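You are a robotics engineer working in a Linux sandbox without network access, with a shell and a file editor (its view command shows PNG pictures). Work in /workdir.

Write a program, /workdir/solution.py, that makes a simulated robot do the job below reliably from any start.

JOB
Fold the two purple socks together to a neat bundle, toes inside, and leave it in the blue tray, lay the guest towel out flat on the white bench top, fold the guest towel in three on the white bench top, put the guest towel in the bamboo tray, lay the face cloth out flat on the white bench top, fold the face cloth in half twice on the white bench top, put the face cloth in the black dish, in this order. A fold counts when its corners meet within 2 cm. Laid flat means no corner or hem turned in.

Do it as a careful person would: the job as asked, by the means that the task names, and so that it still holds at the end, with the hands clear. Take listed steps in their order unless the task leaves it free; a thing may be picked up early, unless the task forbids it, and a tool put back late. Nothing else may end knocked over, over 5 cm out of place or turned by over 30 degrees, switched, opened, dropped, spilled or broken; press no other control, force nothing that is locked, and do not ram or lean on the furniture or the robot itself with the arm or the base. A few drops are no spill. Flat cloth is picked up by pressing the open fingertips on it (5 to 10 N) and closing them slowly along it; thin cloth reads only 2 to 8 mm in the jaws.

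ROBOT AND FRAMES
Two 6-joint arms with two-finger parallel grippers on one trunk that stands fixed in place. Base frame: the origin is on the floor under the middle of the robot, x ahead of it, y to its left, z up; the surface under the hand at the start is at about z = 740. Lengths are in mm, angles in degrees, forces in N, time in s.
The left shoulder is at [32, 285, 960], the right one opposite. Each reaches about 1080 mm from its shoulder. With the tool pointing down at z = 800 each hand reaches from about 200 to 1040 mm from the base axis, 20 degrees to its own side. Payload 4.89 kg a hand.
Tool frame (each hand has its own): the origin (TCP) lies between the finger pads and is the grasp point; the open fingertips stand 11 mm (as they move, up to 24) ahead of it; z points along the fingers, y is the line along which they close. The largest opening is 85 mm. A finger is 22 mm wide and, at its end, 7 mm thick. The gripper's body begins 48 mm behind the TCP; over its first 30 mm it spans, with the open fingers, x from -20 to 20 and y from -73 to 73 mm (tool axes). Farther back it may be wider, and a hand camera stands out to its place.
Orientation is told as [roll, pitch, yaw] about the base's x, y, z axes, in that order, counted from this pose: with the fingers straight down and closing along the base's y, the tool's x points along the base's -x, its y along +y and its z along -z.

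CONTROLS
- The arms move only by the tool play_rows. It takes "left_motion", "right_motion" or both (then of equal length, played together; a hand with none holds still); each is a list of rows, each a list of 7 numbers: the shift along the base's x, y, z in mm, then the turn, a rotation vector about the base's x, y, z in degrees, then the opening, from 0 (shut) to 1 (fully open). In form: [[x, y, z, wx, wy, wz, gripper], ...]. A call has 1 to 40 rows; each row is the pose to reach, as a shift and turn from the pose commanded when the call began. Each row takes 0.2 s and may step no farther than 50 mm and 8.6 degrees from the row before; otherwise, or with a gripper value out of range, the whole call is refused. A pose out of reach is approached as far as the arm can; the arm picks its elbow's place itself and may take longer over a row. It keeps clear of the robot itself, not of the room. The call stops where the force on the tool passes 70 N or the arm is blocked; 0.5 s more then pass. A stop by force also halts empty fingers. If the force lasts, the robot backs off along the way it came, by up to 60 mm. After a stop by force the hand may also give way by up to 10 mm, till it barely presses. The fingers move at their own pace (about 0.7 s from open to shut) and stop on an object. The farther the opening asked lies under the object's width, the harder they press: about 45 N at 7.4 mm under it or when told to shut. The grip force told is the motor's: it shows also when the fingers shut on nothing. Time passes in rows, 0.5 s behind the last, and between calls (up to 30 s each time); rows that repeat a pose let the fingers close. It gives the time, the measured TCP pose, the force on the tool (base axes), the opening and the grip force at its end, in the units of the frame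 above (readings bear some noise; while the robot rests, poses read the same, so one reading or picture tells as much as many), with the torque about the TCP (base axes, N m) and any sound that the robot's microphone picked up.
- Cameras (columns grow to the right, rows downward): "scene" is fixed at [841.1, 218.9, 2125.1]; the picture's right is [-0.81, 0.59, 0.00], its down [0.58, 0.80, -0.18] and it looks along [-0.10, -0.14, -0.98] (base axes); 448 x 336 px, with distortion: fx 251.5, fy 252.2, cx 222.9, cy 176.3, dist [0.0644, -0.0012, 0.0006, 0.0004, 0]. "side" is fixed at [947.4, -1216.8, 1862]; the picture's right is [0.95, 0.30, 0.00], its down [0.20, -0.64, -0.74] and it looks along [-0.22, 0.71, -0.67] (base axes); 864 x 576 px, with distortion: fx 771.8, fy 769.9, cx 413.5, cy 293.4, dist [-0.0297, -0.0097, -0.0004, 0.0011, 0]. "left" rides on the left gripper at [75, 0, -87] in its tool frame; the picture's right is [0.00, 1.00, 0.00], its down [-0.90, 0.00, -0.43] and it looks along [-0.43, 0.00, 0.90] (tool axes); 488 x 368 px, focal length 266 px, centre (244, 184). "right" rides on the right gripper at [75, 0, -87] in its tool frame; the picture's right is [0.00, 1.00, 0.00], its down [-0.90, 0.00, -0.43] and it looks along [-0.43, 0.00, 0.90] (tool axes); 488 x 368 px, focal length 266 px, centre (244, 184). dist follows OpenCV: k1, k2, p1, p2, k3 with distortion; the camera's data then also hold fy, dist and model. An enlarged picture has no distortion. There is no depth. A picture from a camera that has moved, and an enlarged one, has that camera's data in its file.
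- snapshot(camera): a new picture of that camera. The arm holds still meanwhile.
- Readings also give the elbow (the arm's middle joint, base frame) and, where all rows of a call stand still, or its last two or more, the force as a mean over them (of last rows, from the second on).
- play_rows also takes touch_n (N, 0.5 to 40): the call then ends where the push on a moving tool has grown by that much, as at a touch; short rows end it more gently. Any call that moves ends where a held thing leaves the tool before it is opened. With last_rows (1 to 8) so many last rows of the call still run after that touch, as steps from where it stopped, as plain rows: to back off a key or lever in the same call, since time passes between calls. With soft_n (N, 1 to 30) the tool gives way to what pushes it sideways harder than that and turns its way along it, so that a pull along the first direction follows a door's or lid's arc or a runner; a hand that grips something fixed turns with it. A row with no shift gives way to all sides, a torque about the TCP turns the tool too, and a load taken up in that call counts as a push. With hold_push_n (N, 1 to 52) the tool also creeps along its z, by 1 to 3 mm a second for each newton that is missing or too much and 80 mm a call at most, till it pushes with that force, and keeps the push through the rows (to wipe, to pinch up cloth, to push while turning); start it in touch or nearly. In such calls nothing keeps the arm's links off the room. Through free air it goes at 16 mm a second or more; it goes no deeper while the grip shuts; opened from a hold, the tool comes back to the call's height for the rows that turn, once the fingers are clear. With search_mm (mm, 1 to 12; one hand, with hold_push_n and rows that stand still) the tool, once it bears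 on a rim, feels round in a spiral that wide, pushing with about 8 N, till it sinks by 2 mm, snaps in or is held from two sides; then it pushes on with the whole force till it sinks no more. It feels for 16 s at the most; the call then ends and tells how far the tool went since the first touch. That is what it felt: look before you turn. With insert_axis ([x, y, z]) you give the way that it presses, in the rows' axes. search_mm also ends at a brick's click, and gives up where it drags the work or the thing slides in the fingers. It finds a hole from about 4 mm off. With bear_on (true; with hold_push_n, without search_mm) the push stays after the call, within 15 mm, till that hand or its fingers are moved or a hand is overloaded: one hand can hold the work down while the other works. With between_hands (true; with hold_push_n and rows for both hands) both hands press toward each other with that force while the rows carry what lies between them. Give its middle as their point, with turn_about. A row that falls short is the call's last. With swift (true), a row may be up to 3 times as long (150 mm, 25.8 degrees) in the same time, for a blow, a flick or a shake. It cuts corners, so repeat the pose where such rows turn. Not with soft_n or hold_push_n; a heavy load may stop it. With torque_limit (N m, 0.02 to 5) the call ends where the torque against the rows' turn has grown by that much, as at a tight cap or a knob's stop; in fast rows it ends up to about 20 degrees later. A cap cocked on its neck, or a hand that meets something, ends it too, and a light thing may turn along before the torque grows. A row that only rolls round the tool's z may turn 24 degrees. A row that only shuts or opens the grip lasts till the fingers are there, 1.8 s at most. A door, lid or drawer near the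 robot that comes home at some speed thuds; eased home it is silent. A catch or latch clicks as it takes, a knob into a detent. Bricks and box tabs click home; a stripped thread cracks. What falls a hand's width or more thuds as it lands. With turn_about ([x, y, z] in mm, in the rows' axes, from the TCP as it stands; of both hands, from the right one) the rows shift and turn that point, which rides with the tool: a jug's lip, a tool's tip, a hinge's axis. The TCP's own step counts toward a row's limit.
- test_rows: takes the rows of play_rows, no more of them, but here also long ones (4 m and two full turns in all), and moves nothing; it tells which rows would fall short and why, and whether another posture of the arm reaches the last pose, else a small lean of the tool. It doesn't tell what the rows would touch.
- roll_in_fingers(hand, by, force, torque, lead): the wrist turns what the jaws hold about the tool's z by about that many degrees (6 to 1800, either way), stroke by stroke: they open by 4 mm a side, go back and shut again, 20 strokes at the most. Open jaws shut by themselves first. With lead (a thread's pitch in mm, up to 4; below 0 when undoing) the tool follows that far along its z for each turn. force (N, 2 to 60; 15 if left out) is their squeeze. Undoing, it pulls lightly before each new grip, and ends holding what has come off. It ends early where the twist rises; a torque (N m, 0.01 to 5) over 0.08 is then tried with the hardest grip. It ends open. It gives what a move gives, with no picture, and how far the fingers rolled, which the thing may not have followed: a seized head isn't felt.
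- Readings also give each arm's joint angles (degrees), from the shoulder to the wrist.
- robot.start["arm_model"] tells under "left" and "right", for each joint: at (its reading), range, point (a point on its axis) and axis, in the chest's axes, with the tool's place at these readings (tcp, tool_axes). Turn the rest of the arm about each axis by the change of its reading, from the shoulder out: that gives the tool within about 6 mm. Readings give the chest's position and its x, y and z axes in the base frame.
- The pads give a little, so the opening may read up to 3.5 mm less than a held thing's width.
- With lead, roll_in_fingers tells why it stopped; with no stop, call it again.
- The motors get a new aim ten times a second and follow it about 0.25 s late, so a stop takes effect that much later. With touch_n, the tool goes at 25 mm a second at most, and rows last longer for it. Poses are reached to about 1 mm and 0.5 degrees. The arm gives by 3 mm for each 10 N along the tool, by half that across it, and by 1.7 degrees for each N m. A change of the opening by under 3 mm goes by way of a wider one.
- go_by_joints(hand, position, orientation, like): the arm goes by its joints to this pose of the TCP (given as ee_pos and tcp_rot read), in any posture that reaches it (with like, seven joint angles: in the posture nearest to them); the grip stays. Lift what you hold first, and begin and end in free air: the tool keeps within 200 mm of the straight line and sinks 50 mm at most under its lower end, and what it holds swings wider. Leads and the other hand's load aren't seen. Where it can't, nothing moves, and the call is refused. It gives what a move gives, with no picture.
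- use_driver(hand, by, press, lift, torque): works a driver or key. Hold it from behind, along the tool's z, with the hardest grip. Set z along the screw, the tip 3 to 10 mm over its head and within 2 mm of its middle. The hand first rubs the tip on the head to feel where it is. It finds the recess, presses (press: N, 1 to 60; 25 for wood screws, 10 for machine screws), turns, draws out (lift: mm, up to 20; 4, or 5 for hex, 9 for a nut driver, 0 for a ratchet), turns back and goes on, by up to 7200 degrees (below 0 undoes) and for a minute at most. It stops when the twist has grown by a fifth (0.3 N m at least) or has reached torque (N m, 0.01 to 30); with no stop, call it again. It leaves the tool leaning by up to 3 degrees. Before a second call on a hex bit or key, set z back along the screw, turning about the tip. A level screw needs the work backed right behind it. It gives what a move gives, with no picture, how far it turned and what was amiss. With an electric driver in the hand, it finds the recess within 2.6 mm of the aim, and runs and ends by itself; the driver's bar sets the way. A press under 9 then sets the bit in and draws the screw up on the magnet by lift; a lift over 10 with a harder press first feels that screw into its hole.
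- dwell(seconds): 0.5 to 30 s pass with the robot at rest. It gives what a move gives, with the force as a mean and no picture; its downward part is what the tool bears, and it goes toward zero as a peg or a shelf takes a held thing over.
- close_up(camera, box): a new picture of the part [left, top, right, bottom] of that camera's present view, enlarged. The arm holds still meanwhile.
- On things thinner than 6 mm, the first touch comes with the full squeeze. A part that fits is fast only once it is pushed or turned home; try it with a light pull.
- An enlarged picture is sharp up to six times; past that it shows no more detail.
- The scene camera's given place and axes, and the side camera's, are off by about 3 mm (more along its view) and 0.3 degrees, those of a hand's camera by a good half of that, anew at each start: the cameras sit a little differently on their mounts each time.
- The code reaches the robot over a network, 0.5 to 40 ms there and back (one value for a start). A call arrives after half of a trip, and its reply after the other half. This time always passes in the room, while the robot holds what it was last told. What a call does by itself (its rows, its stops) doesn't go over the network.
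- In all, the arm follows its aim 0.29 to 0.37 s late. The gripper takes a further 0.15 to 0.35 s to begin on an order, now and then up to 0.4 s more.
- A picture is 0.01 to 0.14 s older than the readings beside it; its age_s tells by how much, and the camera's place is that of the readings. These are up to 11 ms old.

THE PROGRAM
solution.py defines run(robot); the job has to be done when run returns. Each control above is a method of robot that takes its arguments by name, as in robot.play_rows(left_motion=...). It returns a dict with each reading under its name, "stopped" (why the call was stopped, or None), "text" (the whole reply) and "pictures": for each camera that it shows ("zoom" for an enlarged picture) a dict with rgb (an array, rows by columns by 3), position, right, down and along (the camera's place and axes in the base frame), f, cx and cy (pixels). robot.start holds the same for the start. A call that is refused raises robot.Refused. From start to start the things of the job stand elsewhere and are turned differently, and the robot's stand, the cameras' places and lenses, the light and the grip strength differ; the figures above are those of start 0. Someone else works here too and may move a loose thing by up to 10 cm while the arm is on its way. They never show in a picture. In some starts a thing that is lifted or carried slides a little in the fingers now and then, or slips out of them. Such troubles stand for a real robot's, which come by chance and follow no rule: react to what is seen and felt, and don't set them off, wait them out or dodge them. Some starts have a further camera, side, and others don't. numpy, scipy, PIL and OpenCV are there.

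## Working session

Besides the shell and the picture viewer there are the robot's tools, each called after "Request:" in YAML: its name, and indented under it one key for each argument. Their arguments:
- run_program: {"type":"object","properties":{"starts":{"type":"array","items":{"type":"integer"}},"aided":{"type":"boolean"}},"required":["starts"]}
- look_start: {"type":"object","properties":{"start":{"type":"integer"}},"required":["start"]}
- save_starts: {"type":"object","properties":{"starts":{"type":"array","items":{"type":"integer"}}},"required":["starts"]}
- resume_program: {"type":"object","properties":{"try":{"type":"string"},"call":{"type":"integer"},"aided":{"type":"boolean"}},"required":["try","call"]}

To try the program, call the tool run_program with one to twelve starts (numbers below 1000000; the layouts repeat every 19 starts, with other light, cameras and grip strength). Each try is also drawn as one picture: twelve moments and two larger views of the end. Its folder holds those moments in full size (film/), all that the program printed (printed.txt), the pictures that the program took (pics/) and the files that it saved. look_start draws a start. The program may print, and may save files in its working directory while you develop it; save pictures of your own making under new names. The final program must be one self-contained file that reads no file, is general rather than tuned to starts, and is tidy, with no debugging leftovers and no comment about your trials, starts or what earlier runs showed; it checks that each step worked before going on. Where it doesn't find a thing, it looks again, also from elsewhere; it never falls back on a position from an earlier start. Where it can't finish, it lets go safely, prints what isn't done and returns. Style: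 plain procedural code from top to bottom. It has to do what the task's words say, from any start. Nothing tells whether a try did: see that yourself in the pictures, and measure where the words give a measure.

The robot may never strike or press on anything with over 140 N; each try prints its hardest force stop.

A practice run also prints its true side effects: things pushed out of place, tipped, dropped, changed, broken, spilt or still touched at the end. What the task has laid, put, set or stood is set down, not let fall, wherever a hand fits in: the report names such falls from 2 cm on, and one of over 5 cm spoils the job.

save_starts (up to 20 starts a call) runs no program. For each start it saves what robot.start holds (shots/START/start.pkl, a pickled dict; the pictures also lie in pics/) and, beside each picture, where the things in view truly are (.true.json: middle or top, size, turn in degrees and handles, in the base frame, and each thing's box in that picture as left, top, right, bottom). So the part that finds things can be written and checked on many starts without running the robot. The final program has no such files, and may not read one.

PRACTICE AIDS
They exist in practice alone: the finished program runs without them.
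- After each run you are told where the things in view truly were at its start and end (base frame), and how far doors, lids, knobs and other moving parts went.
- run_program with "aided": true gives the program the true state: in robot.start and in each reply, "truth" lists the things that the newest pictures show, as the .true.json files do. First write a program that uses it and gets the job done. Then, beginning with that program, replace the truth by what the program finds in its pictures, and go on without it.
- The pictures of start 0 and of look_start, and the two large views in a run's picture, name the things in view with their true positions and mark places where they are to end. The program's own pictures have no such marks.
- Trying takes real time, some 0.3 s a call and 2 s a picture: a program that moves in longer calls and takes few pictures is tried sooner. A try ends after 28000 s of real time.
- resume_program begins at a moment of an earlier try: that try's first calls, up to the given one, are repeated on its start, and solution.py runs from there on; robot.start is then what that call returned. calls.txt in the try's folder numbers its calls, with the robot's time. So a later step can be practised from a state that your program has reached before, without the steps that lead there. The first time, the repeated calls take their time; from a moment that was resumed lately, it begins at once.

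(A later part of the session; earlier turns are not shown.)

```bash
cd /workdir && cat src/see.py src/grip.py
```

```text
# ---------------------------------------------------------------- pictures

def project(picture, points):
    d = np.asarray(points, float) - picture['position']
    depth = np.maximum(d @ picture['along'], 1e-3)
    x, y = np.clip(d @ picture['right'] / depth, -9, 9), np.clip(d @ picture['down'] / depth, -9, 9)
    return np.stack([picture['cx'] + picture['f'] * x, picture['cy'] + picture['f'] * y], -1) - 0.5


def balance(picture, hand):
    """Scale a picture's colours so that the bench top is white."""
    rgb = picture['rgb'].astype(np.float32)
    if hand not in S['white']:
        pixels = rgb.reshape(-1, 3)
        grey = pixels.min(1)
        S['white'][hand] = np.median(pixels[grey >= np.percentile(grey, 88)], 0)
    picture['image'] = rgb / S['white'][hand]
    return picture


def photo(hand, low=None, high=None, tag='p'):
    """A picture of the hand's camera: the whole view, or enlarged to the box between two points."""
    if low is None:
        reply = S['robot'].snapshot(camera=hand)
        picture = reply['pictures'][hand]
    else:
        pose = here(hand)
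        frame = axes(pose)
        camera = {'position': pose[:3] + frame @ [75, 0, -87], 'right': frame[:, 1], 'down': frame @ [-0.903, 0, -0.43],
                  'along': frame @ [-0.43, 0, 0.903], 'f': 266, 'cx': 244, 'cy': 184}
        uv = project(camera, [[x, y, z] for x in (low[0], high[0]) for y in (low[1], high[1]) for z in (low[2], high[2])])
        full = np.array([488, 368])
        size = full * np.clip(np.max(np.ptp(uv, axis=0) / full), 0.2, 1)
        corner = np.clip((uv.min(0) + uv.max(0) - size) / 2, 0, full - size)
        reply = S['robot'].close_up(camera=hand, box=[int(v) for v in (*corner, *(corner + size))])
        picture = reply['pictures']['zoom']
    if reply.get('truth'): S['truth'] = reply['truth']  #D
    keep_picture(tag, dict(picture, white=S['white'].get(hand, np.zeros(3))))  #D
    return balance(dict(picture), hand)


def top_view(picture, height=2):
    """The picture as a map of a level plane: one pixel a mm, rows along x, columns along y."""
    plane = np.array([[0, 1, MAP_X], [1, 0, MAP_Y], [0, 0, S['top'] + height]], float)
    plane[:, 2] -= picture['position']
    lens = np.array([[picture['f'], 0, picture['cx'] - 0.5], [0, picture['f'], picture['cy'] - 0.5], [0, 0, 1]])
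    warp = lens @ np.array([picture['right'], picture['down'], picture['along']]) @ plane
    view = cv2.warpPerspective(picture['image'], warp, MAP_SHAPE[::-1], flags=cv2.INTER_LINEAR | cv2.WARP_INVERSE_MAP)
    rows, columns = np.ogrid[:MAP_SHAPE[0], :MAP_SHAPE[1]]
    view[warp[2, 0] * columns + warp[2, 1] * rows + warp[2, 2] <= 0] = 0
    return view


def colour_mask(image, kind, least=None):
    hsv = cv2.cvtColor(cv2.GaussianBlur(image, (0, 0), 0.8), cv2.COLOR_RGB2HSV)
    hue, saturation, value = np.moveaxis(hsv, -1, 0)
    if kind == 'black dish':
        return (value > 0.01) & (value < 0.36) & (saturation < 0.3)
    low, high, pale, dark = COLOURS[kind]
    return (hue > low) & (hue < high) & (saturation > (least or pale)) & (value > dark)


def disc(radius):
    return cv2.getStructuringElement(cv2.MORPH_ELLIPSE, (2 * radius + 1,) * 2)


def blobs(mask, least=300):
    """The connected parts of a mask, without specks and holes, largest first."""
    mask = cv2.morphologyEx(mask.astype(np.uint8), cv2.MORPH_CLOSE, disc(1))
    mask = cv2.morphologyEx(mask, cv2.MORPH_OPEN, disc(1))
    contours = cv2.findContours(mask, cv2.RETR_EXTERNAL, cv2.CHAIN_APPROX_NONE)[0]
    contours = sorted((c for c in contours if cv2.contourArea(c) >= least), key=cv2.contourArea, reverse=True)
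    return [cv2.drawContours(np.zeros_like(mask), [c], 0, 1, -1).astype(bool) for c in contours]


def points_of(mask):
    return np.argwhere(mask) + vec(MAP_X, MAP_Y)


def cells(points):
    index = np.clip(np.round(np.asarray(points) - [MAP_X, MAP_Y]).astype(int), 0, np.array(MAP_SHAPE) - 1)
    return index[..., 0], index[..., 1]


def outline(mask):
    """The mask's border as points 1 mm apart, running anticlockwise."""
    contour = max(cv2.findContours(mask.astype(np.uint8), cv2.RETR_EXTERNAL, cv2.CHAIN_APPROX_NONE)[0], key=len)
    line = gaussian_filter1d(contour[:, 0, ::-1] + vec(MAP_X, MAP_Y), 1.5, axis=0, mode='wrap')
    if np.sum(line[:, 0] * np.roll(line[:, 1], -1) - line[:, 1] * np.roll(line[:, 0], -1)) < 0:
        line = line[::-1]
    line = np.vstack([line, line[:1]])
    run = vec(0, np.cumsum(np.linalg.norm(np.diff(line, axis=0), axis=1)))
    return np.stack([np.interp(np.arange(int(run[-1])), run, line[:, k]) for k in (0, 1)], 1)


def turning(line, span=20):
    """By how many degrees the outline turns outward at each point."""
    before, after = line - np.roll(line, span, 0), np.roll(line, -span, 0) - line
    return wrap(np.degrees(np.arctan2(after[:, 1], after[:, 0]) - np.arctan2(before[:, 1], before[:, 0])))


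def inward_at(line, index, span=28):
    chord = line[(index + span) % len(line)] - line[index - span]
    return unit(perp(chord))


def sharpest_near(line, index, reach=12):
    near = np.arange(index - reach, index + reach + 1) % len(line)
    return int(near[np.argmax(turning(line, 10)[near])])


def corners_of(mask):
    """The outline's corners, each with its flaw: next to 0 for a sharp right angle between straight hems."""
    line = outline(mask)
    turn = turning(line)
    found = []
    for peak in np.nonzero((turn > 35) & (turn == maximum_filter1d(turn, 41, mode='wrap')))[0]:
        index = sharpest_near(line, peak, 6)
        sides, crooked = [], 0
        for way in (1, -1):
            points = line[(index + way * np.arange(7, 50)) % len(line)]
            middle = points.mean(0)
            along = np.linalg.svd(points - middle)[2][0]
            along *= np.sign(along @ (points[-1] - points[0]))
            crooked = max(crooked, np.std((points - middle) @ perp(along)))
            sides.append((middle, along))
        (a, u), (b, v) = sides
        meet = a + u * ((b - a) @ perp(v)) / (u @ perp(v) or 1e-9)
        blunt = np.linalg.norm(line - meet, axis=1).min()
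        angle = np.degrees(np.arccos(np.clip(u @ v, -1, 1)))
        flaw = abs(angle - 90) / 12 + max(0, crooked - 0.4) + min(max(0, blunt - 2.5) / 2, 5)
        found.append({'at': meet if blunt < 5 else line[index], 'inward': inward_at(line, index), 'angle': angle, 'flaw': flaw,
                      'index': index})
    return found


def in_order(points):
    """Four corners as [[near left, near right], [far left, far right]]."""
    points = sorted(points, key=lambda p: -p[1])
    return np.array([sorted(side, key=lambda p: p[0]) for side in (points[:2], points[2:])]).swapaxes(0, 1)


def box_of(mask):
    """The corners of the smallest rectangle round a mask."""
    return in_order(cv2.boxPoints(cv2.minAreaRect(np.float32(outline(mask)))).astype(float))


def size_of(box):
    """A box's size along x and along y."""
    return vec(norm(np.mean(box[1] - box[0], 0)), norm(np.mean(box[:, 0] - box[:, 1], 0)))


def placed(shape, fit):
    """Points given in a thing's own axes, as they lie on the bench."""
    along = toward(fit['turn'])
    return fit['middle'] + np.asarray(shape, float) @ np.array([along, fit['mirror'] * perp(along)])


def filled(polygon):
    corners = np.int32((np.asarray(polygon) - [MAP_X, MAP_Y])[:, ::-1] * 16)
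    return cv2.fillPoly(np.zeros(MAP_SHAPE, np.uint8), [corners], 1, shift=4).astype(bool)


def rectangle(size):
    return np.array([(-1, -1), (1, -1), (1, 1), (-1, 1)]) * np.array(size[:2]) / 2


def fit_shape(mask, shape, turns, mirrors=(1,)):
    """Where a shape covers a mask best, and the share of it that is covered."""
    radius = 4 * int(np.linalg.norm(shape, axis=1).max() / 4 + 5)
    field = np.pad(mask.astype(np.float32), radius + 8)

    def best(part, scale, turns, mirror):
        results = []
        for turn in turns:
            corners = (placed(shape, {'middle': radius, 'turn': turn, 'mirror': mirror}) / scale)[:, ::-1]
            stamp = cv2.fillPoly(np.zeros((2 * radius // scale + 1,) * 2, np.uint8), [np.int32(corners * 16)], 1, shift=4)
            stamp = np.float32(2.0 * stamp - cv2.dilate(stamp, disc(12 // scale)))
            _, score, _, where = cv2.minMaxLoc(cv2.matchTemplate(part, stamp, cv2.TM_CCORR))
            results.append((score, where[1] * scale, where[0] * scale, turn, mirror))
        return max(results)

    coarse = cv2.blur(field, (4, 4))[::4, ::4]
    rough = sorted((best(coarse, 4, part, mirror) for mirror in mirrors for part in np.array_split(turns, len(mirrors))), reverse=True)
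    fine = []
    for _, row, column, turn, mirror in rough[:len(mirrors)]:
        row, column = max(row - 8, 0), max(column - 8, 0)
        part = field[row:row + 2 * radius + 17, column:column + 2 * radius + 17]
        score, down, right, turn, mirror = best(part, 1, turn + np.arange(-3, 3.1, 0.75), mirror)
        fine.append((score, row + down - 8, column + right - 8, turn, mirror))
    _, row, column, turn, mirror = max(fine)
    fit = {'middle': vec(row + MAP_X, column + MAP_Y), 'turn': float(turn), 'mirror': mirror}
    fit['share'] = float(np.mean(mask[filled(placed(shape, fit))] > 0))
    return fit


def rim_of(name, margin=0):
    return placed(rectangle(vec(BOXES[name][:2]) + 2 * margin), S[name])


def free_bench():
    """The part of the bench top between the basket and the trays."""
    low, high = S['gap']
    return filled([(S['front'], low), (1200, low), (1200, high), (S['front'], high)])


def rim_gap(points, name):
    """How far points lie outside the rim of a tray or the basket."""
    along = toward(S[name]['turn'])
    local = (points - S[name]['middle']) @ np.array([along, perp(along)]).T
    return np.max(np.abs(local) - vec(BOXES[name][:2]) / 2, axis=-1)


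def on_free_bench(xy, margin):
    return xy[0] > S['front'] + 4 and all(rim_gap(xy, name) > margin for name in BOXES)


def hand_for(xy):
    return 'left' if xy[1] > S['middle'][1] else 'right'


# ---------------------------------------------------------------- looking

def rest_pose(hand):
    return vec(660, 330, S['top'] + 240, 0, 0, 10, 85) if hand == 'left' else vec(660, -390, S['top'] + 240, 0, 0, 0, 85)


def drawn_in(hand, pose):
    """The pose, moved toward the robot as far as the arm and the cabinet need it."""
    while pose[0] > 850 or pose[0] > 600 and arm_plane(hand, pose)[1] > 795:
        pose[0] -= 5
    return in_reach(hand, pose)


def look_pose(hand, xy, height=420):
    """A pose from which the hand's camera sees the bench round a point, most of it along x."""
    side = SIDE[hand]
    return drawn_in(hand, vec(xy[0], xy[1] + side * (0.27 * (height + 87) - 70), S['top'] + height, -90 * side, 0, 0, 85))


def survey_pose(hand, x=745, y=330):
    """A pose from which the left hand's camera sees the trays, the right one's the basket."""
    pose = vec(x, y, S['top'] + 420, 0, 0, 15, 85) if hand == 'left' else vec(x - 45, -y, S['top'] + 420, 0, 0, 0, 85)
    return in_reach(hand, pose)


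def go_alone(hand, pose):
    check(play({hand: [pose], OTHER[hand]: [rest_pose(OTHER[hand])]}), 'the arm was stopped')


def see(hand, xy, radius, height=2, tag='see'):
    picture = photo(hand, vec(xy - radius, S['top']), vec(xy + radius, S['top'] + 20), tag)
    return top_view(picture, height)


def mask_of(view, kind):
    """What shows of a thing on the free bench, or None."""
    parts = [part for part in blobs(colour_mask(view, kind), 1500) if np.sum(part & free_bench()) > 1000]
    return np.any(parts, 0) if parts else None


def look(kind, hand='left', tag='look'):
    """Look down on the free bench; the mask of the thing there, or None."""
    go_alone(hand, look_pose(hand, S['middle']))
    S['view'] = top_view(photo(hand, tag='wide'))
    mask = mask_of(S['view'], kind)
    if mask is None:
        return None
    points = points_of(mask)
    return mask_of(see(hand, (points.min(0) + points.max(0)) / 2, np.ptp(points, axis=0) / 2 + 25, tag=tag), kind)


def look_over(kind, xy, radius, level, tag='over'):
    """Look from straight above a point at a thing that stands about this high; its mask."""
    height = np.clip(2.4 * max(radius), 260, 400)
    go_alone('left', drawn_in('left', vec(xy[0], np.clip(xy[1] - 44, -200, 450), S['top'] + height, -90, 0, 18, 85)))
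    view = see('left', xy, radius, level, tag)
    parts = blobs(colour_mask(view, kind), 1500)
    check(parts, 'cannot find the ' + kind)
    return parts[0]


def strayed(mask):
    """Whether a good part of a thing lies off the free bench."""
    return np.mean(free_bench()[mask]) < 0.7


def search(kind):
    """Look for a thing in the basket, on the trays and last on the free bench; its mask."""
    for hand, pose, anywhere in (('right', look_pose('right', S['basket']['middle'], 380), False), ('left', survey_pose('left'), False),
                                 ('left', look_pose('left', S['middle']), True)):
        go_alone(hand, pose)
        S['view'] = top_view(photo(hand, tag='search'), 25)
        for part in blobs(colour_mask(S['view'], kind) & filled(BENCH), 4000):
            if anywhere or strayed(part):
                return part
    raise Retry('cannot find the ' + kind)


def survey(hands=HANDS):
    """Find the basket, the trays and the free part of the bench between them."""
    for x, y in ((745, 330), (790, 260), (700, 390)):
        play({hand: [survey_pose(hand, x, y) if hand in hands else rest_pose(hand)] for hand in HANDS})
        missing = []
        for hand in hands:
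            picture = photo(hand, tag='survey')
            for name, size in BOXES.items():
                if (name == 'basket') != (hand == 'right'):
                    continue
                view = top_view(picture, size[2])
                mask = np.any([colour_mask(view, kind) for kind in (name, *CONTENTS[name])], 0) & filled(BENCH)
                fit = fit_shape(np.any(blobs(mask) + [mask], 0), rectangle(size), np.arange(-24, 25, 4))
                log(name, fit)  #D
                if fit['share'] > 0.7:
                    S[name] = fit
                else:
                    missing.append(name)
            if hand == 'right' and 'front' not in S:
                bright = np.percentile(top_view(picture, 0)[60:220, 440:700].min(2), 70, axis=1)
                S['front'] = MAP_X + 60 + float(np.argmax(gaussian_filter1d(bright, 2, order=1)))
        if not missing:
            break
    check(all(name in S for name in BOXES), 'cannot find the ' + ' or the '.join(missing))
    S['gap'] = rim_of('basket')[:, 1].max(), min(rim_of(name)[:, 1].min() for name in TRAYS.values())
    S['middle'] = vec(S['front'] + 177, np.mean(S['gap']))
    log('front', S['front'], 'gap', S['gap'])  #D


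# ---------------------------------------------------------------- gripping cloth

def nearest_yaw(inward, near):
    """The yaw next to a given one at which the jaws close along a direction."""
    return near + wrap(heading(inward) + 90 - near, 180)


def edge_grip(edge, inward, near, layers=1, opening=36):
    """A pinch at an edge or corner: the inner finger holds the cloth down, the outer one dips and scoops it up."""
    return {'at': edge + inward * (opening / 2 - 2), 'inward': inward, 'yaw': nearest_yaw(inward, near), 'opening': opening,
            'bite': opening - 4, 'height': 3 * layers, 'tilt': 180 / opening * layers ** 0.5, 'lean': np.zeros(2)}


def top_grip(xy, inward, near, opening):
    """A pinch from above, into a heap or bundle. Next to the wall the hand leans, so that the arm stays off it."""
    lean = vec(0, 24 * (xy[1] > 400))
    inward = vec(1, 0) if lean.any() else inward
    return {'at': xy, 'inward': inward, 'yaw': nearest_yaw(inward, -90 if lean.any() else near), 'opening': opening,
            'height': 60, 'tilt': 0, 'lean': lean}


def grip_pose(hand, grip, height):
    """The pose for a pinch; where the arm has to lean, it keeps both fingertips level if it can."""
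    outward = unit(grip['at'] - S['shoulder'][hand][:2])
    across = perp(grip['inward'])
    way = across * np.sign(across @ outward) if abs(across @ outward) > 0.4 else outward
    for angle in range(50):
        lean = way * angle + grip['inward'] * grip['tilt'] + grip['lean']
        pose = tip_pose(grip['at'], S['top'] + height, grip['yaw'], lean, grip['opening'])
        if arm_plane(hand, raised(pose, -5))[1] < 808:
            break
    return pose


def has_room(hand, grip):
    """Whether a pinch is within reach, on the bench, and keeps the fingers and their links off every rim."""
    if not on_free_bench(grip['at'], 0) or norm(grip['at'] - S['shoulder'][hand][:2]) > 1005:
        return False
    pose, back = grip_pose(hand, grip, 0), np.arange(0, 121, 4)
    half_x, half_y = np.interp(back, (36, 60, 90, 115), (12, 20, 22, 42)), np.interp(back, (36, 47, 60), (9, 25, 32)) + pose[6] / 2
    hull = np.vstack([np.stack([x * half_x, y * half_y, tip_length(pose[6]) - back], 1) for x in (-1, 0, 1) for y in (-1, 0, 1)])
    hull = pose[:3] + hull @ axes(pose).T
    return all(np.all(rim_gap(hull[hull[:, 2] < S['top'] + size[2] + 3, :2], name) > 4) for name, size in BOXES.items())


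def corner_grip(hand, corner, near=None):
    """A pinch at a corner, turned as far as it takes to clear the rims; None if there is no room for one."""
    near = -60 * SIDE[hand] if near is None else SIDE[hand] * np.clip(SIDE[hand] * near, -105, 55)
    grips = (edge_grip(corner['at'], toward(heading(corner['inward']) + turn), near) for turn in (0, 18, -18, 35, -35))
    return next((grip for grip in grips if has_room(hand, grip)), None)


def touch(hand, depth, push=3):
    """Lower the hand till it bears on something."""
    return not play({hand: [raised(here(hand), -depth)]}, step=6, touch_n=push)


def pinch(grips, press=2.3, push=3):
    """Press the open fingertips on the cloth and close them slowly along it."""
    poses = {hand: grip_pose(hand, grip, grip['height'] + 7) for hand, grip in grips.items()}
    ways = {hand: [rest_pose(hand)] * 2 for hand in HANDS if S['opening'][hand] > 0}
    ways.update({hand: [in_reach(hand, raised(pose, 90), 803), pose] for hand, pose in poses.items()})
    check(play(ways), 'the arm was stopped')
    ways = {}
    for hand, grip in grips.items():
        check(touch(hand, grip['height'] + 15, push), 'the fingers felt nothing')
        now, tip = here(hand), tip_of(hand)
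        grip['felt'] = tip[2] + 0.3 * force(hand)[2] - S['top']
        log('touch', hand, tip, force(hand)[2], 'felt', grip['felt'], 'lean', now[4:6])  #D
        check(grip['felt'] < grip['height'] + 14, 'the hand came down on something else')
        z = tip[2] - press + 0.3 * (force(hand)[2] - 2)
        ways[hand] = []
        for k, part in enumerate((0, 0.25, 0.5, 0.75, 1, 1, 1)):
            shift = grip['opening'] * min(part, 0.88) / 2 if grip['tilt'] else 0
            ways[hand].append(tip_pose(tip[:2] + grip['inward'] * shift, z + 0.01 * k + shift * abs(axes(now)[2, 1]),
                                       now[3], now[4:6], grip['opening'] * (1 - part)))
    play(ways)
    if any(S['reply'][hand + '_grasp_force'] < 18 for hand in grips):
        keep(S['robot'].dwell(seconds=0.6))
    for h in grips: log('PINCH', h, 'f', force(h)[2], 'w', width(h), S['reply'][h + '_grasp_force'])  #D
    if not all(holds(hand) and width(hand) < 26 for hand in grips):
        outward = {hand: -grip['inward'] * 20 * bool(grip['tilt']) for hand, grip in grips.items()}
        let_go(outward, max(grip['opening'] for grip in grips.values()))
        raise Retry('the fingers did not get the cloth')


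def let_go(outward, opening=28, rise=1):
    """Open the hands and draw them off over the ends that they held, which lays those out."""
    ways = {}
    for hand, way in outward.items():
        now, tip = here(hand), tip_of(hand)
        opened = tip_pose(tip[:2], tip[2] + max(0, 0.3 * force(hand)[2]) + 1, now[3], now[4:6], opening)
        away = in_reach(hand, opened + vec(way, rise, 0, 0, 0, 0), 808)
        ways[hand] = [opened, raised(opened, 0.1), raised(opened, 0.2), away, in_reach(hand, raised(away, 70), 803)]
    play(ways, step=[48, 48, 48, 16, 40])


def put_down():
    """Lower whatever the hands still hold onto the free bench, let go, and lift them clear."""
    for hand in sorted(HANDS, key=holds):
        if holds(hand):
            tip, yaw = tip_of(hand), here(hand)[3]
            xy = np.clip(tip[:2], [S['front'] + 130, S['gap'][0] + 130], [860, S['gap'][1] - 130])
            height = max(tip[2] - S['top'], 100)
            play({hand: [tip_at(hand, tip[:2], height, yaw, here(hand)[4:6]), tip_at(hand, xy, height, yaw), tip_at(hand, xy, 40, yaw)]}, 40)
            let_go({hand: np.zeros(2)}, 60)
        pose = here(hand)
        pose[2], pose[6] = max(pose[2], S['top'] + 180), 85
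        play({hand: [in_reach(hand, pose), rest_pose(hand)]})


def times_tried(points, within=25):
    return sum(np.linalg.norm(points - tried, axis=-1) < within for tried in S['tried'][-4:])


def take_heap(kind, mask, hand=None):
    """Pinch a crumpled thing near its edge, clear of the rims and of the other cloth; the hand that holds it."""
    others = np.any([colour_mask(S['view'], other, 0.45) for other in SIZES if other != kind], 0)
    rims = np.any([filled(rim_of(name)) ^ filled(rim_of(name, -3)) for name in BOXES], 0)
    depth, free, wall = (cv2.distanceTransform(part.astype(np.uint8), cv2.DIST_L2, 5) for part in (mask, ~others, ~rims))
    score = np.minimum(depth, 22) - 0.3 * np.maximum(0, depth - 26) - 0.5 * np.maximum(0, 55 - free) - 0.5 * np.maximum(0, 75 - wall)
    score -= 12 * cv2.GaussianBlur(mask.astype(np.float32), (0, 0), 40)
    points = points_of(mask)
    xy = points[np.argmax(score[mask] - 15 * times_tried(points) - 0.1 * np.maximum(0, points[:, 0] - 950))]
    S['tried'].append(xy)
    hand = hand or hand_for(xy)
    grip = top_grip(xy, perp(unit(points.mean(0) - xy + 0.01)), -20 * SIDE[hand], 36)
    go_alone(hand, grip_pose(hand, grip, 150))
    pinch({hand: grip}, 1.5, 2)
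    return hand


def lift(hand, height):
    """A pose above the hand's place, drawn in from the wall and the cabinet."""
    return tip_at(hand, np.minimum(tip_of(hand)[:2], [840, 380]), height, here(hand)[3])


def fold(grips, targets, under, pull=0, release=28, back=22):
    """Pinch edges and lay them over; targets maps each hand to where its edge ends and the way it then points."""
    pinch(grips)
    ways = {}
    for hand, grip in grips.items():
        edge, outward = targets[hand]
        start, end = tip_of(hand)[:2], edge - outward * grip['bite']
        turn = wrap(heading(outward) - heading(grip['inward']))
        ways[hand] = [tip_at(hand, start, grip['felt'] + 6, grip['yaw'])]
        if pull:
            start = start - grip['inward'] * pull
            ways[hand].append(tip_at(hand, start, grip['felt'] + 12, grip['yaw']))
        rise = 0.4 * norm(end - start) + grip['height']
        arc = (0.08, 0.35 * rise + 10), (0.3, 0.85 * rise + 8), (0.5, rise + 8), (0.75, 0.8 * rise + 10), (0.93, 0.3 * rise + under + 8), (1, under + 5)
        ways[hand] += [tip_at(hand, start + (end - start) * part, height, grip['yaw'] + turn * part, -outward * back * part) for part, height in arc]
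    carry(ways, 26)
    log('laid', [tip_of(h) for h in grips], [force(h) for h in grips])  #D
    let_go({hand: targets[hand][1] * 38 for hand in grips}, release)


def share_in(mask, name, margin=0):
    """The share of a mask that lies within a tray's rim."""
    return float(np.mean(filled(rim_of(name, margin))[mask]))
```

```bash
cd /workdir && cat src/socks.py src/main.py
```

```text
# ---------------------------------------------------------------- the socks

def find_sock(mask, other=None):
    if other:
        mask = mask * np.where(filled(placed(SOCK, other)), 0.3, 1)
    return fit_shape(mask, SOCK, np.arange(0, 360, 4), (1, -1))


def beyond(sock):
    """How far each place of the map is from a flat sock."""
    return cv2.distanceTransform((~filled(placed(SOCK, sock))).astype(np.uint8), cv2.DIST_L2, 5)


def way_of(fit, direction):
    return placed(direction, fit) - fit['middle']


def reach_of(mask, origin, direction):
    """How far a mask goes on from a point in one direction."""
    points = points_of(mask) - origin
    run = points[np.abs(points @ perp(direction)) < 16] @ direction
    return np.percentile(run, 99) if len(run) else 0


def end_grip(mask, end, direction):
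    """A pinch at the toes or the cuffs, turned as far as it takes to clear the rims, and that turn."""
    centre = end - direction * 38
    for turn in (0, 15, -15, 30, -30, 45, -45, 60, -60):
        outward = toward(heading(direction) + turn)
        edge = centre + outward * reach_of(mask, centre, outward)
        grip = dict(edge_grip(edge, -outward, turn - 25 * SIDE[hand_for(end)], 2), edge=edge)
        if has_room(hand_for(end), grip):
            return grip, abs(turn)
    return None, 180


def sock_grips(sock):
    """Pinches at the inner edge of both ends of a flat sock."""
    ends = sorted((((-150, -77), (0, 1)), ((157, -78), unit([0.3, 1]))), key=lambda end: -placed(end[0], sock)[1])
    return {hand: dict(edge_grip(placed(end, sock), way_of(sock, way), -90 * SIDE[hand]), end=end, way=way)
            for hand, (end, way) in zip(HANDS, ends)}


def effort(upper, lower):
    """How awkward it is to lift one sock and to fold the other: next to 0 if the hands stand upright and clear of the rims."""
    lifting = max(norm(grip_pose(hand, grip, 0)[4:6] - grip['inward'] * grip['tilt']) + 30 * (not has_room(hand, grip))
                  for hand, grip in sock_grips(upper).items())
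    flat = beyond(lower) < 8
    cramped = sum(end_grip(flat, placed(end, lower), way_of(lower, way))[1] for end, way in ((TOE, FOOT), (CUFF, LEG)))
    return max(lifting, 2) + cramped / 8 - upper['middle'][0] / 1000


def stack_socks(upper, lower):
    """Lift one sock by its ends, stand its heel on the other one's and tip it over."""
    grips = sock_grips(upper)
    pinch(grips)
    across, back = way_of(lower, [0, 1]), way_of(upper, [0, 1])
    flipped = upper['mirror'] != lower['mirror']
    ways = {}
    for hand, grip in grips.items():
        inward = way_of(lower, grip['way'])
        yaw = grip['yaw'] + wrap(heading(-inward if flipped else inward) - heading(grip['inward']))
        depth = 158 - grip['bite']
        heel = placed(grip['end'], lower) + inward * (grip['bite'] - 2) + across * (depth + 12 * flipped)
        first = tip_of(hand)[:2]
        ways[hand] = [tip_at(hand, first + back * 0.5 * depth, 0.8 * depth, grip['yaw']),
                      tip_at(hand, first + back * 0.6 * depth, depth + 45, grip['yaw']),
                      tip_at(hand, heel + across * 10, depth + 45, yaw)]
        ways[hand] += [tip_at(hand, heel - across * depth * np.sin(angle), 8 + depth * np.cos(angle) - 14 * np.sin(2 * angle), yaw)
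                       for angle in np.radians([0, 15, 35, 60, 88])]
    try:
        carry(ways, [36, 36, 36, 16, 16, 24, 24, 24])
    except Retry:
        holding = [hand for hand in HANDS if holds(hand)]
        check(len(holding) == 1, 'the sock slipped or the arms were stopped')
        return trail_sock(holding[0], lower['middle'][0])
    let_go({hand: -across * 38 for hand in HANDS}, 34)


def trail_sock(hand, other_x):
    """Let a sock hang from the hand and lay it across the bench, in the lane that the other one leaves free."""
    x, y, side = S['front'] + (300 if other_x < S['front'] + 205 else 110), S['middle'][1], SIDE[hand]
    yaw, lean = nearest_yaw([0, 1], -25 * side), (0, -15 * side)
    path = ((190, 400), (190, 401), (185, 350), (150, 310), (-110, 65), (-155, 10))
    way = [lift(hand, 390)] + [tip_at(hand, vec(x, y + side * along), height, yaw, lean) for along, height in path]
    carry({hand: way, OTHER[hand]: [rest_pose(OTHER[hand])] * len(way)}, [44, 30, 20, 20, 24, 32, 24])
    let_go({hand: vec(0, -side * 30)}, 36, 20)
    S['tried'] = [vec(x, y - side * 165)] * 2


def straighten_sock(mask, part):
    """Take a crumpled sock by its farthest end, but not by the one just let go, and trail it."""
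    middle, line = points_of(part).mean(0), outline(part)
    corners = [c for c in corners_of(mask) if np.linalg.norm(line - c['at'], axis=1).min() < 8 and corner_grip(hand_for(c['at']), c)]
    if corners:
        corner = max(corners, key=lambda c: norm(c['at'] - middle) - 60 * times_tried(c['at'], 60))
        S['tried'].append(corner['at'])
        hand = hand_for(corner['at'])
        log('end', hand, corner)  #D
        pinch({hand: corner_grip(hand, corner)})
    else:
        hand = take_heap('sock', part)
    rest = points_of(mask & ~part)
    trail_sock(hand, rest[:, 0].mean() if len(rest) > 5000 else middle[0])


def pair_socks():
    """Get the socks flat, one on the other; their mask and how they lie."""
    while time_left():
        mask = look('sock', tag='socks')
        check(mask is not None, 'the socks are not on the bench')
        first = find_sock(mask)
        second = find_sock(mask, first)
        outside = beyond(first)
        log('socks', first, second, mask.sum(), outside[mask].max())  #D
        if first['share'] > 0.9 and outside[mask].max() < 36:
            return mask, first
        if min(first['share'], second['share']) > 0.85 and np.mean(outside[filled(placed(SOCK, second))] > 0) > 0.85:
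            log('effort', effort(first, second), effort(second, first))  #D
            stack_socks(*min((first, second), (second, first), key=lambda socks: effort(*socks)))
        else:
            loose = blobs(mask & (outside > 6), 1500) if first['share'] > 0.9 else []
            straighten_sock(mask, (loose or blobs(mask))[0])
    raise Retry('the socks do not lie on each other')


def pull_socks(mask, way):
    """Draw the socks a little along the bench by their leading end."""
    middle = points_of(mask).mean(0)
    end = middle + way * reach_of(mask, middle, way)
    hand, grip = hand_for(end), end_grip(mask, end, way)[0]
    check(grip, 'the socks lie against a rim')
    pinch({hand: grip})
    start = tip_of(hand)[:2]
    carry({hand: [tip_at(hand, start + way * by, grip['felt'] + 7, grip['yaw']) for by in (0, 45)]}, 16)
    let_go({hand: way * 38 * on_free_bench(start + way * 83, 50)}, 34)


def fold_socks_at(mask, pair, limb, length, under, most_turn):
    """Fold the feet or the legs over toward the other end, this far from the heel; the mask after that."""
    direction, landing = way_of(pair, limb), way_of(pair, [-np.sign(limb[0]), 0])
    mirror = np.outer(landing, direction) - np.outer(perp(landing), perp(direction))
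    for _ in range(6):
        crease = placed(HEEL, pair) + direction * length
        flap = reach_of(mask, crease - direction * 30, direction) - 30
        check(flap > -25, 'the socks have moved')
        if flap < 45:
            return mask
        hand, before = hand_for(crease + direction * flap), points_of(mask).mean(0)
        grip, turn = end_grip(mask, crease + direction * flap, direction)
        log('fold', hand, crease + direction * flap, flap, 'turn', turn)  #D
        try:
            if turn > most_turn:
                pull_socks(mask, landing)
            else:
                edge = crease + mirror @ (grip['edge'] - crease) - landing * 0.6 * under
                fold({hand: grip}, {hand: (edge, mirror @ -grip['inward'])}, under, release=40)
        except Retry as trouble:
            log('RETRY', trouble)  #D
            put_down()
        mask = look('sock', hand, tag='sfold')
        check(mask is not None, 'the socks are not on the bench')
        if turn > most_turn:
            pair['middle'] = pair['middle'] + points_of(mask).mean(0) - before
    raise Retry('the socks do not stay folded')


def bundle_socks():
    """Fold the toes onto the heels, then the legs over them; the bundle's mask and the way it runs."""
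    mask, pair = pair_socks()
    mask = fold_socks_at(mask, pair, FOOT, 74, 16, 60)
    return fold_socks_at(mask, pair, LEG, 68, 28, S['most']), way_of(pair, [1, 0])


def check_bundle(mask):
    log('bundle', size_of(box_of(mask)), mask.sum())  #D
    check(size_of(box_of(mask)).max() < 185 and mask.sum() < 23000, 'the bundle has come apart')


def stow_socks(mask, along):
    """Carry the bundle by its middle into the blue tray; where it slips or lands amiss, take it up again."""
    for _ in range(4):
        check_bundle(mask)
        survey(['left'])
        middle, tray = points_of(mask).mean(0), S['blue tray']
        grip = dict(top_grip(middle, perp(along), -80, 68), height=40)
        goal, yaw, lean = tray['middle'] - [0, 8], tray['turn'] - 90, (0, 22)
        try:
            go_alone('left', grip_pose('left', grip, 150))
            pinch({'left': grip}, press=4, push=6)
            carry({'left': [tip_at('left', middle, 125, grip['yaw'], grip['lean']), tip_at('left', goal, 125, yaw, lean),
                            tip_at('left', goal, 45, yaw, lean)]}, [30, 36, 20])
            touch('left', 40, 2)
            log('in tray', tip_of('left'), force('left'))  #D
            let_go({'left': np.zeros(2)}, 80)
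            mask = look_over('sock', tray['middle'], vec(130, 130), 25, 'tray')
        except Retry as trouble:
            log('RETRY', trouble)  #D
            put_down()
            mask = look_over('sock', points_of(search('sock')).mean(0), vec(150, 150), 20)
        log('share', share_in(mask, 'blue tray') * 100)  #D
        if share_in(mask, 'blue tray') > 0.93:
            return check_bundle(mask)
    raise Retry('the socks are not in the blue tray')


def gather_socks():
    """Bring any sock that has left the free bench back onto it."""
    for _ in range(3):
        mask = search('sock')
        if not strayed(mask):
            return
        hand = take_heap('sock', mask)
        carry({hand: [lift(hand, 300)]})
        put_down()


# ---------------------------------------------------------------- the job

def do_socks(again):
    if again:
        gather_socks()
    stow_socks(*bundle_socks())


def do_towel(again):
    stow('towel', fold_in_three(lay_flat('towel')))


def do_cloth(again):
    stow('cloth', fold_in_four(lay_flat('cloth')))


def finish(step):
    """Repeat a step of the job till it has worked; else what stood in its way."""
    trouble = None
    for _ in range(12):
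        try:
            survey()
            return step(trouble is not None)
        except (Retry, S['robot'].Refused) as error:
            trouble = str(error)
            log('RETRY', trouble)  #D
            put_down()
        if not time_left():
            break
    return trouble


def run(robot):
    begin(robot)
    variant()  #D
    steps = [('the socks bundled in the blue tray', do_socks), ('the guest towel folded in the bamboo tray', do_towel),
             ('the face cloth folded in the black dish', do_cloth)]
    for done, (name, step) in enumerate(steps):
        trouble = finish(step)
        log('STEP', name, trouble)  #D
        if trouble:
            print('Not done:', ', '.join(name for name, _ in steps[done:]), '-', trouble)
            return
    play({hand: [rest_pose(hand)] for hand in HANDS})
    print('Done.')
```

```bash
cd /workdir && cat src/flat.py src/folds.py
```

```text
# ---------------------------------------------------------------- laying a cloth out flat

def draw_out(hand, kind, short):
    """Lift the cloth till it hangs free, then draw its lower part along the bench; that part's mask and the hand's height."""
    side, front, y, other = SIDE[hand], S['front'], S['middle'][1], OTHER[hand]
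    high = norm(SIZES[kind]) * (0.8 if short else 0.985)
    low = max(high - 370, 80)
    lean = vec(10, -side * 25)
    start, end = vec(front + 80, y - side * 140), vec(front + 320, y + side * 205)
    carry({hand: [lift(hand, 0.75 * high), tip_at(hand, start, high, 0, lean), tip_at(hand, start, high + 1, 0, lean)],
           other: [rest_pose(other)] * 3})
    carry({hand: [tip_at(hand, start + (end - start) * 0.12, high, 0, lean), tip_at(hand, start + (end - start) * 0.9, low + 15, 0, lean),
                  tip_at(hand, end, low, 0, lean)],
           other: [rest_pose(other), rest_pose(other), look_pose(other, vec(front + 190, y - side * 30), 330)]}, [20, 34, 48])
    mask = mask_of(see(other, vec(front + 190, y - side * 10), 200, 3, 'tip'), kind)
    check(mask is not None, 'the cloth is not on the bench')
    return mask, low


def hand_over(hand):
    """The other hand has taken the cloth: this one lets go."""
    shift = vec(-30, -60 * SIDE[hand])
    poses = {h: tip_at(h, tip_of(h)[:2] + shift, 100, here(h)[3], here(h)[4:6]) for h in HANDS}
    carry({h: [poses[h]] for h in HANDS})
    let_go({hand: np.zeros(2)}, 70)
    return OTHER[hand]


def next_corner(corners, held):
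    """Among the corners of the trailed face cloth, one whose hem runs straight to the hand; or None."""
    fitting = [c for c in corners if 250 < c['length'] < 310 and c['angle'] < 100 and c['flaw'] < 2.8
               and 0.3 < c['inward'] @ unit(held - c['at']) < 0.95]
    return min(fitting, key=lambda c: c['flaw'], default=None)


def take_two_corners(hand, kind, short):
    """Pass the cloth from hand to hand by its lowest corner till it hangs its full length, then get both ends of a short hem."""
    diagonal = norm(SIZES[kind])
    for passes in range(8):
        mask, height = draw_out(hand, kind, short)
        held, other = tip_of(hand)[:2], OTHER[hand]
        corners = [dict(c, length=norm(c['at'] - held) + height - 20) for c in corners_of(mask)
                   if norm(c['at'] - held) > 95 and corner_grip(other, c)]
        check(corners, 'no corner shows')
        length = max(c['length'] for c in corners)
        log('length', length)  #D
        if length > diagonal - 36 - 4 * max(0, passes - 2):
            break
        tip = max((c for c in corners if c['length'] > length - 110), key=lambda c: c['length'] - 25 * c['flaw'])
        pinch({other: corner_grip(other, tip)})
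        hand, short = hand_over(hand), False
    else:
        raise Retry('no corner came to hand')
    tip = max((c for c in corners if c['length'] > length - 45), key=lambda c: c['length'] - 8 * c['flaw'])
    span = min(tip['length'], diagonal) - 72
    if kind == 'cloth':
        corner = next_corner(corners, held)
        if corner:
            log('NEXT', corner)  #D
            return pinch({other: corner_grip(other, corner, -90 * SIDE[other])})
        # Held off its corner, a square hangs with one of the two free corners below the other.
        line = outline(mask)
        index = min(((tip['index'] + k) % len(line) for k in (-75, 75)), key=lambda i: line[i][0] - SIDE[other] * line[i][1])
        tip, span = {'at': line[index], 'inward': inward_at(line, index, 20)}, span - 45
    grip = corner_grip(other, tip)
    check(grip, 'no room for the hand')
    pinch({other: grip})
    spread(kind, span)
    take_neighbour(hand, kind)


def stretch(most):
    """Pull the hands apart till the cloth between them is taut; the distance between the grips."""
    ways = {hand: [here(hand) + vec(0, SIDE[hand] * most / 2, 0, 0, 0, 0, 0)] for hand in HANDS}
    taut = not play(ways, step=4, touch_n=2)
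    span = norm(tip_of('left') - tip_of('right'))
    log('stretch', taut, span, force('left'), force('right'), width('left'), width('right'))  #D
    check(all(holds(hand) for hand in HANDS), 'the cloth slipped')
    return span


def hold_apart(x, span, height, yaw, back=0, stretch=800):
    """Poses of both hands, either side of the middle of the free bench."""
    return {hand: tip_at(hand, vec(x, S['middle'][1] + SIDE[hand] * span / 2), height, yaw * SIDE[hand], (-back, -15 * SIDE[hand]), 0, stretch)
            for hand in HANDS}


def carry_apart(poses, step=40):
    carry({hand: [pose[hand] for pose in poses] for hand in HANDS}, step)


def spread(kind, span):
    """The hands hold opposite corners: let the other two hang, and trail them on the bench."""
    front, drop = S['front'], 0.8 * SIZES[kind][0]
    carry({hand: [tip_at(hand, tip_of(hand)[:2], max(tip_of(hand)[2] - S['top'], 150), here(hand)[3], here(hand)[4:6]),
                  hold_apart(front + 60, span, drop + 60, 0)[hand]] for hand in HANDS})
    log('spread', span, force('left'), force('right'))  #D
    low = 95 if span > np.ptp(S['gap']) - 60 else 50
    carry_apart([hold_apart(front + x, span, height, 0) for x, height in ((60, drop + 30), (190, drop - 70), (310, low))], 32)


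def corners_near(hand, kind, xy, radius):
    """Look round a point with the free hand; the corners there that it can pinch."""
    play({hand: [look_pose(hand, xy + [0, SIDE[hand] * 30], 300)]})
    mask = mask_of(see(hand, xy, radius, 3, 'apex'), kind)
    check(mask is not None, 'the cloth is not on the bench')
    return [corner for corner in corners_of(mask) if corner_grip(hand, corner)]


def take_neighbour(keeper, kind):
    """One hand keeps its corner of the spread cloth, the other takes the next corner along the short hem."""
    hand, held = OTHER[keeper], tip_of(keeper)[:2]
    spot = vec(held[0] - 20, S['middle'][1] + SIDE[hand] * 130)
    carry({hand: [tip_at(hand, spot, 90, 0), tip_at(hand, spot, 25, 0)]})
    let_go({hand: np.zeros(2)}, 50)
    corners = [c for c in corners_near(hand, kind, held + [-150, SIDE[hand] * 170], 190)
               if 110 < norm(c['at'] - held) < SIZES[kind][0] + 5 and c['at'][0] < held[0] - 50]
    log('apex', held, corners)  #D
    check(corners, 'the next corner does not show')
    corner = min(corners, key=lambda c: c['at'][0] + 8 * c['flaw'])
    pinch({hand: corner_grip(hand, corner, -90 * SIDE[hand])})


def lay_down(kind):
    """The hands hold the ends of a short hem: let the cloth hang, then draw it onto the bench."""
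    wide, long = SIZES[kind]
    front, length = S['front'], long - 24
    span = min(norm(tip_of('left') - tip_of('right')), 200)
    yaw = 140 if kind == 'towel' else -45
    carry({hand: [tip_at(hand, tip_of(hand)[:2] - [15, 0], 130, here(hand)[3], (0, -15 * SIDE[hand])),
                  hold_apart(front + 90, span, long + 15, yaw)[hand]] for hand in HANDS})
    span = stretch(wide - span) - 6
    end = front + length + (32 if kind == 'towel' else 58)
    way = [(front - 35, length + 40, 0), (front - 35, length - 50, 0), (front + 60, length - 100, 0), (end - 110, 55, 10), (end - 25, 18, 20), (end, 6, 20)]
    carry_apart([hold_apart(x, span, height, yaw, back, 803) for x, height, back in way], [36, 30, 30, 36, 26, 14])
    log('laid', tip_of('left'), tip_of('right'), here('left'), force('left'), force('right'))  #D
    let_go({hand: unit([1, SIDE[hand]]) * 38 for hand in HANDS})


def flat_corners(mask, kind):
    """The four corners of a cloth that lies flat, square and clear on the free bench, or None."""
    corners = sorted(corners_of(mask), key=lambda c: c['flaw'])[:4]
    if len(corners) < 4 or corners[3]['flaw'] > 2:
        return None
    ring = np.array([c['at'] for c in sorted(corners, key=lambda c: c['index'])])
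    box = in_order(ring)
    wide, long = SIZES[kind]
    log('quad', box, np.linalg.norm(ring - np.roll(ring, 1, 0), axis=1), 100 * mask.sum() / wide / long, 100 * np.sum(filled(ring) ^ mask) / mask.sum(), corners[3]['flaw'])  #D
    whole = mask.sum() > 0.96 * wide * long and np.sum(filled(ring) ^ mask) < 0.05 * mask.sum()
    sides = min(map(norm, box[1] - box[0])) > long - 13 and min(map(norm, box[:, 1] - box[:, 0])) > wide - 13
    square = abs(heading(np.mean(box[1] - box[0], 0))) < 10 and box[0, :, 0].max() < S['front'] + 125
    return box if whole and sides and square and all(on_free_bench(corner, 24) for corner in ring) else None


def hem_grip(hand, corner, toward_other, kind):
    """A pinch at the end of a hem that will not be twisted when the hem is held taut."""
    turn = wrap(heading(toward_other) + 90 * SIDE[hand])
    return corner_grip(hand, corner, turn + SIDE[hand] * (90 if kind == 'towel' else -90))


def best_hem(mask, kind):
    """The handiest of the short hems that lie straight, as the corner for each hand; or None."""
    line, wide = outline(mask), SIZES[kind][0]
    corners = [c for c in corners_of(mask) if c['flaw'] < 2.2]
    hems = []
    for a in corners:
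        for b in corners:
            length, run = norm(a['at'] - b['at']), (b['index'] - a['index']) % len(line)
            if wide - 30 < length < wide + 20 and run < 1.06 * length:
                hems += [dict(zip(HANDS, ends)) for ends in ((a, b), (b, a)) if ends[0]['at'][1] - ends[1]['at'][1] > -70
                         and all(corner_grip(hand, corner) for hand, corner in zip(HANDS, ends))]

    def cost(hem):
        apart = hem['left']['at'][1] - hem['right']['at'][1]
        return sum(c['flaw'] + norm(c['at'] - S['shoulder'][hand][:2]) / 300 for hand, c in hem.items()) - apart / 60 + 3 * (apart < 130)

    return min(hems, key=cost, default=None)


def take_hem(hem, kind):
    """Pinch both corners of a hem. If it runs away from the robot, its near end is first swung aside."""
    log('HEM', hem)  #D
    grips = {hand: hem_grip(hand, hem[hand], hem[OTHER[hand]]['at'] - hem[hand]['at'], kind) for hand in HANDS}
    if hem['left']['at'][1] - hem['right']['at'][1] > 130:
        return pinch(grips)
    first, second = sorted(HANDS, key=lambda hand: hem[hand]['at'][0])
    far, side = hem[second]['at'], SIDE[first]
    pinch({first: grips[first]})
    start, aside = tip_of(first)[:2], far + [-80, side * 185]
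    aside = vec(min(aside[0], 880), np.clip(aside[1], S['gap'][0] - 40, S['gap'][1] + 40))
    yaw = grips[first]['yaw'] + wrap(heading(far - aside) - heading(far - start))
    yaw = side * np.clip(side * yaw, -170, 135)
    carry({first: [tip_at(first, start + unit(far - start) * 50, 90, grips[first]['yaw']), tip_at(first, aside, 90, yaw, (0, -20 * side))]}, 30)
    corners = [c for c in corners_near(second, kind, far, 130) if norm(c['at'] - far) < 70]
    log('second', far, corners)  #D
    check(corners, 'the next corner does not show')
    corner = min(corners, key=lambda c: norm(c['at'] - far) + 5 * c['flaw'])
    pinch({second: hem_grip(second, corner, aside - corner['at'], kind)})


def take_corner(mask, kind):
    """Pinch the clearest corner, else a fold; the hand that holds it."""
    corners = [c for c in corners_of(mask) if c['at'][0] < 935 and corner_grip(hand_for(c['at']), c)]
    if not corners:
        return take_heap(kind, mask)
    corner = min(corners, key=lambda c: c['flaw'] + 3 * times_tried(c['at']))
    S['tried'].append(corner['at'])
    log('corner', corner)  #D
    hand = hand_for(corner['at'])
    pinch({hand: corner_grip(hand, corner)})
    return hand


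def put_back(mask):
    """Return the face cloth to the basket, if it has come out with the towel."""
    hand = take_heap('cloth', mask, 'right')
    spot = np.minimum(S['basket']['middle'], 860)
    carry({hand: [lift(hand, 380), tip_at(hand, spot, 380, 0), tip_at(hand, spot, 50, 0)]})
    let_go({hand: np.zeros(2)}, 60)


def lay_flat(kind):
    """Open a cloth out and lay it on the free bench, as often as it takes; its corners."""
    while time_left():
        mask = look(kind)
        stray = mask_of(S['view'], 'cloth') if kind == 'towel' else None
        if stray is not None:
            put_back(stray)
            continue
        hem = None
        if mask is not None:
            corners = flat_corners(mask, kind)
            if corners is not None:
                log('FLAT')  #D
                S['hem passes'] = 0
                return corners
            if S['hem passes'] < 4 and mask.sum() > 0.4 * np.prod(SIZES[kind]):
                hem = best_hem(mask, kind)
        S['hem passes'] = S['hem passes'] + 1 if hem else 0
        if hem:
            take_hem(hem, kind)
        elif mask is None:
            take_two_corners(take_heap(kind, search(kind)), kind, True)
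        else:
            take_two_corners(take_corner(mask, kind), kind, False)
        lay_down(kind)
    raise Retry('it does not lie flat')


# ---------------------------------------------------------------- folding and stowing

def fold_hem(ends, marks, under, pull=0):
    """Both hands take a hem next to its ends, the left one first, and lay these on the marks."""
    along, onto = unit(ends[1] - ends[0]), unit(marks[1] - marks[0])
    sign = np.sign(perp(along) @ np.mean(marks - ends, 0))
    half = norm(ends[1] - ends[0]) / 2 - 20
    grips = {hand: edge_grip(ends.mean(0) - SIDE[hand] * half * along, sign * perp(along), -90 * SIDE[hand]) for hand in HANDS}
    targets = {hand: (marks.mean(0) - SIDE[hand] * (half - 1) * onto - sign * perp(along) * pull, sign * perp(onto)) for hand in HANDS}
    fold(grips, targets, under, pull)


def measure(kind, middle, size, level, tag):
    """Look at a folded cloth and make sure that no layer stands out from its due size; its mask."""
    mask = look_over(kind, middle, vec(size) / 2 + 35, level, tag)
    found = size_of(box_of(mask))
    log('BOX', tag, box_of(mask), found, found - size, 100 * mask.sum() / np.prod(found))  #D
    if S['lax']: return mask  #D
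    check(np.all(np.abs(found - size) < 20) and mask.sum() > 0.85 * np.prod(found), 'the corners do not meet')
    return mask


def fold_in_three(corners):
    """Lay the near third on the middle one, then the far third on both; the stack's corners."""
    near, far = corners
    length, along = size_of(corners)[0], unit(np.mean(far - near, 0))
    pull = max(0, far[:, 0].max() - 950)
    fold_hem(near, near + (far - near) * (2 / 3 - 5 / length), 3, pull)
    near, far = box_of(measure('towel', far.mean(0) - along * (pull + 140), (281, 282), 6, 'fold1'))
    fold_hem(far, near - along, 8)
    return box_of(measure('towel', near.mean(0) + along * 70, (141, 284), 10, 'fold2'))


def fold_in_four(corners):
    """Lay the far half on the near one, then the left half on the right one; the stack's corners."""
    near, far = corners
    along = unit(np.mean(far - near, 0))
    # Set a little to the right, the upper layer makes up for its shorter way round the second fold.
    fold_hem(far, near - along * 6 - perp(along) * 9, 3)
    box = box_of(measure('cloth', near.mean(0) + along * 67, (135, 272), 6, 'fold1'))
    left, right = box.mean(0)
    inward = unit(right - left)
    fold({'left': edge_grip(left, inward, 0, 2)}, {'left': (right + inward * S['over'], inward)}, 22, release=45, back=30)
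    mask = measure('cloth', right - inward * 68, (139, 139), 12, 'fold2')
    photo('left', vec(box[0, 1] - 45, 740), vec(box[0, 1] + 45, 760), 'corner')  #D
    return box_of(mask)


def trail_towel(grip, tray, along):
    """The way on which the towel is lifted by its end, hung over the tray's near end and laid along it."""
    length = SIZES['towel'][0] + 8 - grip['bite']
    tip, yaw, lean = tip_of('left')[:2], nearest_yaw(along, 0), (0, 24)
    goal = tray + along * (length - grip['bite']) / 2
    entry = goal - along * (length + 40)
    over = tip + grip['inward'] * 0.6 * length
    return [(tip + grip['inward'] * 0.35 * length, 0.75 * length, grip['yaw']), (over, length + 50, grip['yaw']),
            (entry + unit(over - entry) * 40, length + 50, yaw, lean), (entry, length + 45, yaw, lean), (entry, length + 22, yaw, lean),
            (goal - along * 0.25 * length, 0.25 * length + 14, yaw, lean), (goal, 24, yaw, lean)], [30, 30, 30, 10, 10, 24, 24]


def trail_cloth(grip, tray, along):
    """The way on which the face cloth is raised by its spine and drawn over the rim into the dish."""
    goal, yaw = tray + along * 60, nearest_yaw(along, 0)
    return [(tip_of('left')[:2], 25, grip['yaw']), (goal - along * 250, 70, yaw), (goal - along * 55, 70, yaw),
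            (goal - along * 15, 36, yaw), (goal, 22, yaw)], 28


def stow(kind, box):
    """Take a folded stack by its left end and lay it in its tray."""
    name = TRAYS[kind]
    survey(['left'])
    left, right = box.mean(0)
    grip = edge_grip(left, unit(right - left), 0, *{'towel': (3, 46), 'cloth': (4, 40)}[kind])
    pinch({'left': grip})
    middle, along = S[name]['middle'], toward(S[name]['turn'] + 90)
    way, step = (trail_towel if kind == 'towel' else trail_cloth)(grip, middle, along)
    carry({'left': [tip_at('left', *point) for point in way]}, step)
    log('in tray', tip_of('left'), force('left'))  #D
    let_go({'left': along * 5}, 55, 25)
    mask = measure(kind, middle, size_of(box), 15, 'tray')
    log('share', share_in(mask, name) * 100, share_in(mask, name, -6) * 100, box_of(mask).mean(1) - middle, S[name])  #D
    if S['lax']: return  #D
    check(share_in(mask, name) > 0.95, 'it is not in the ' + name)
```

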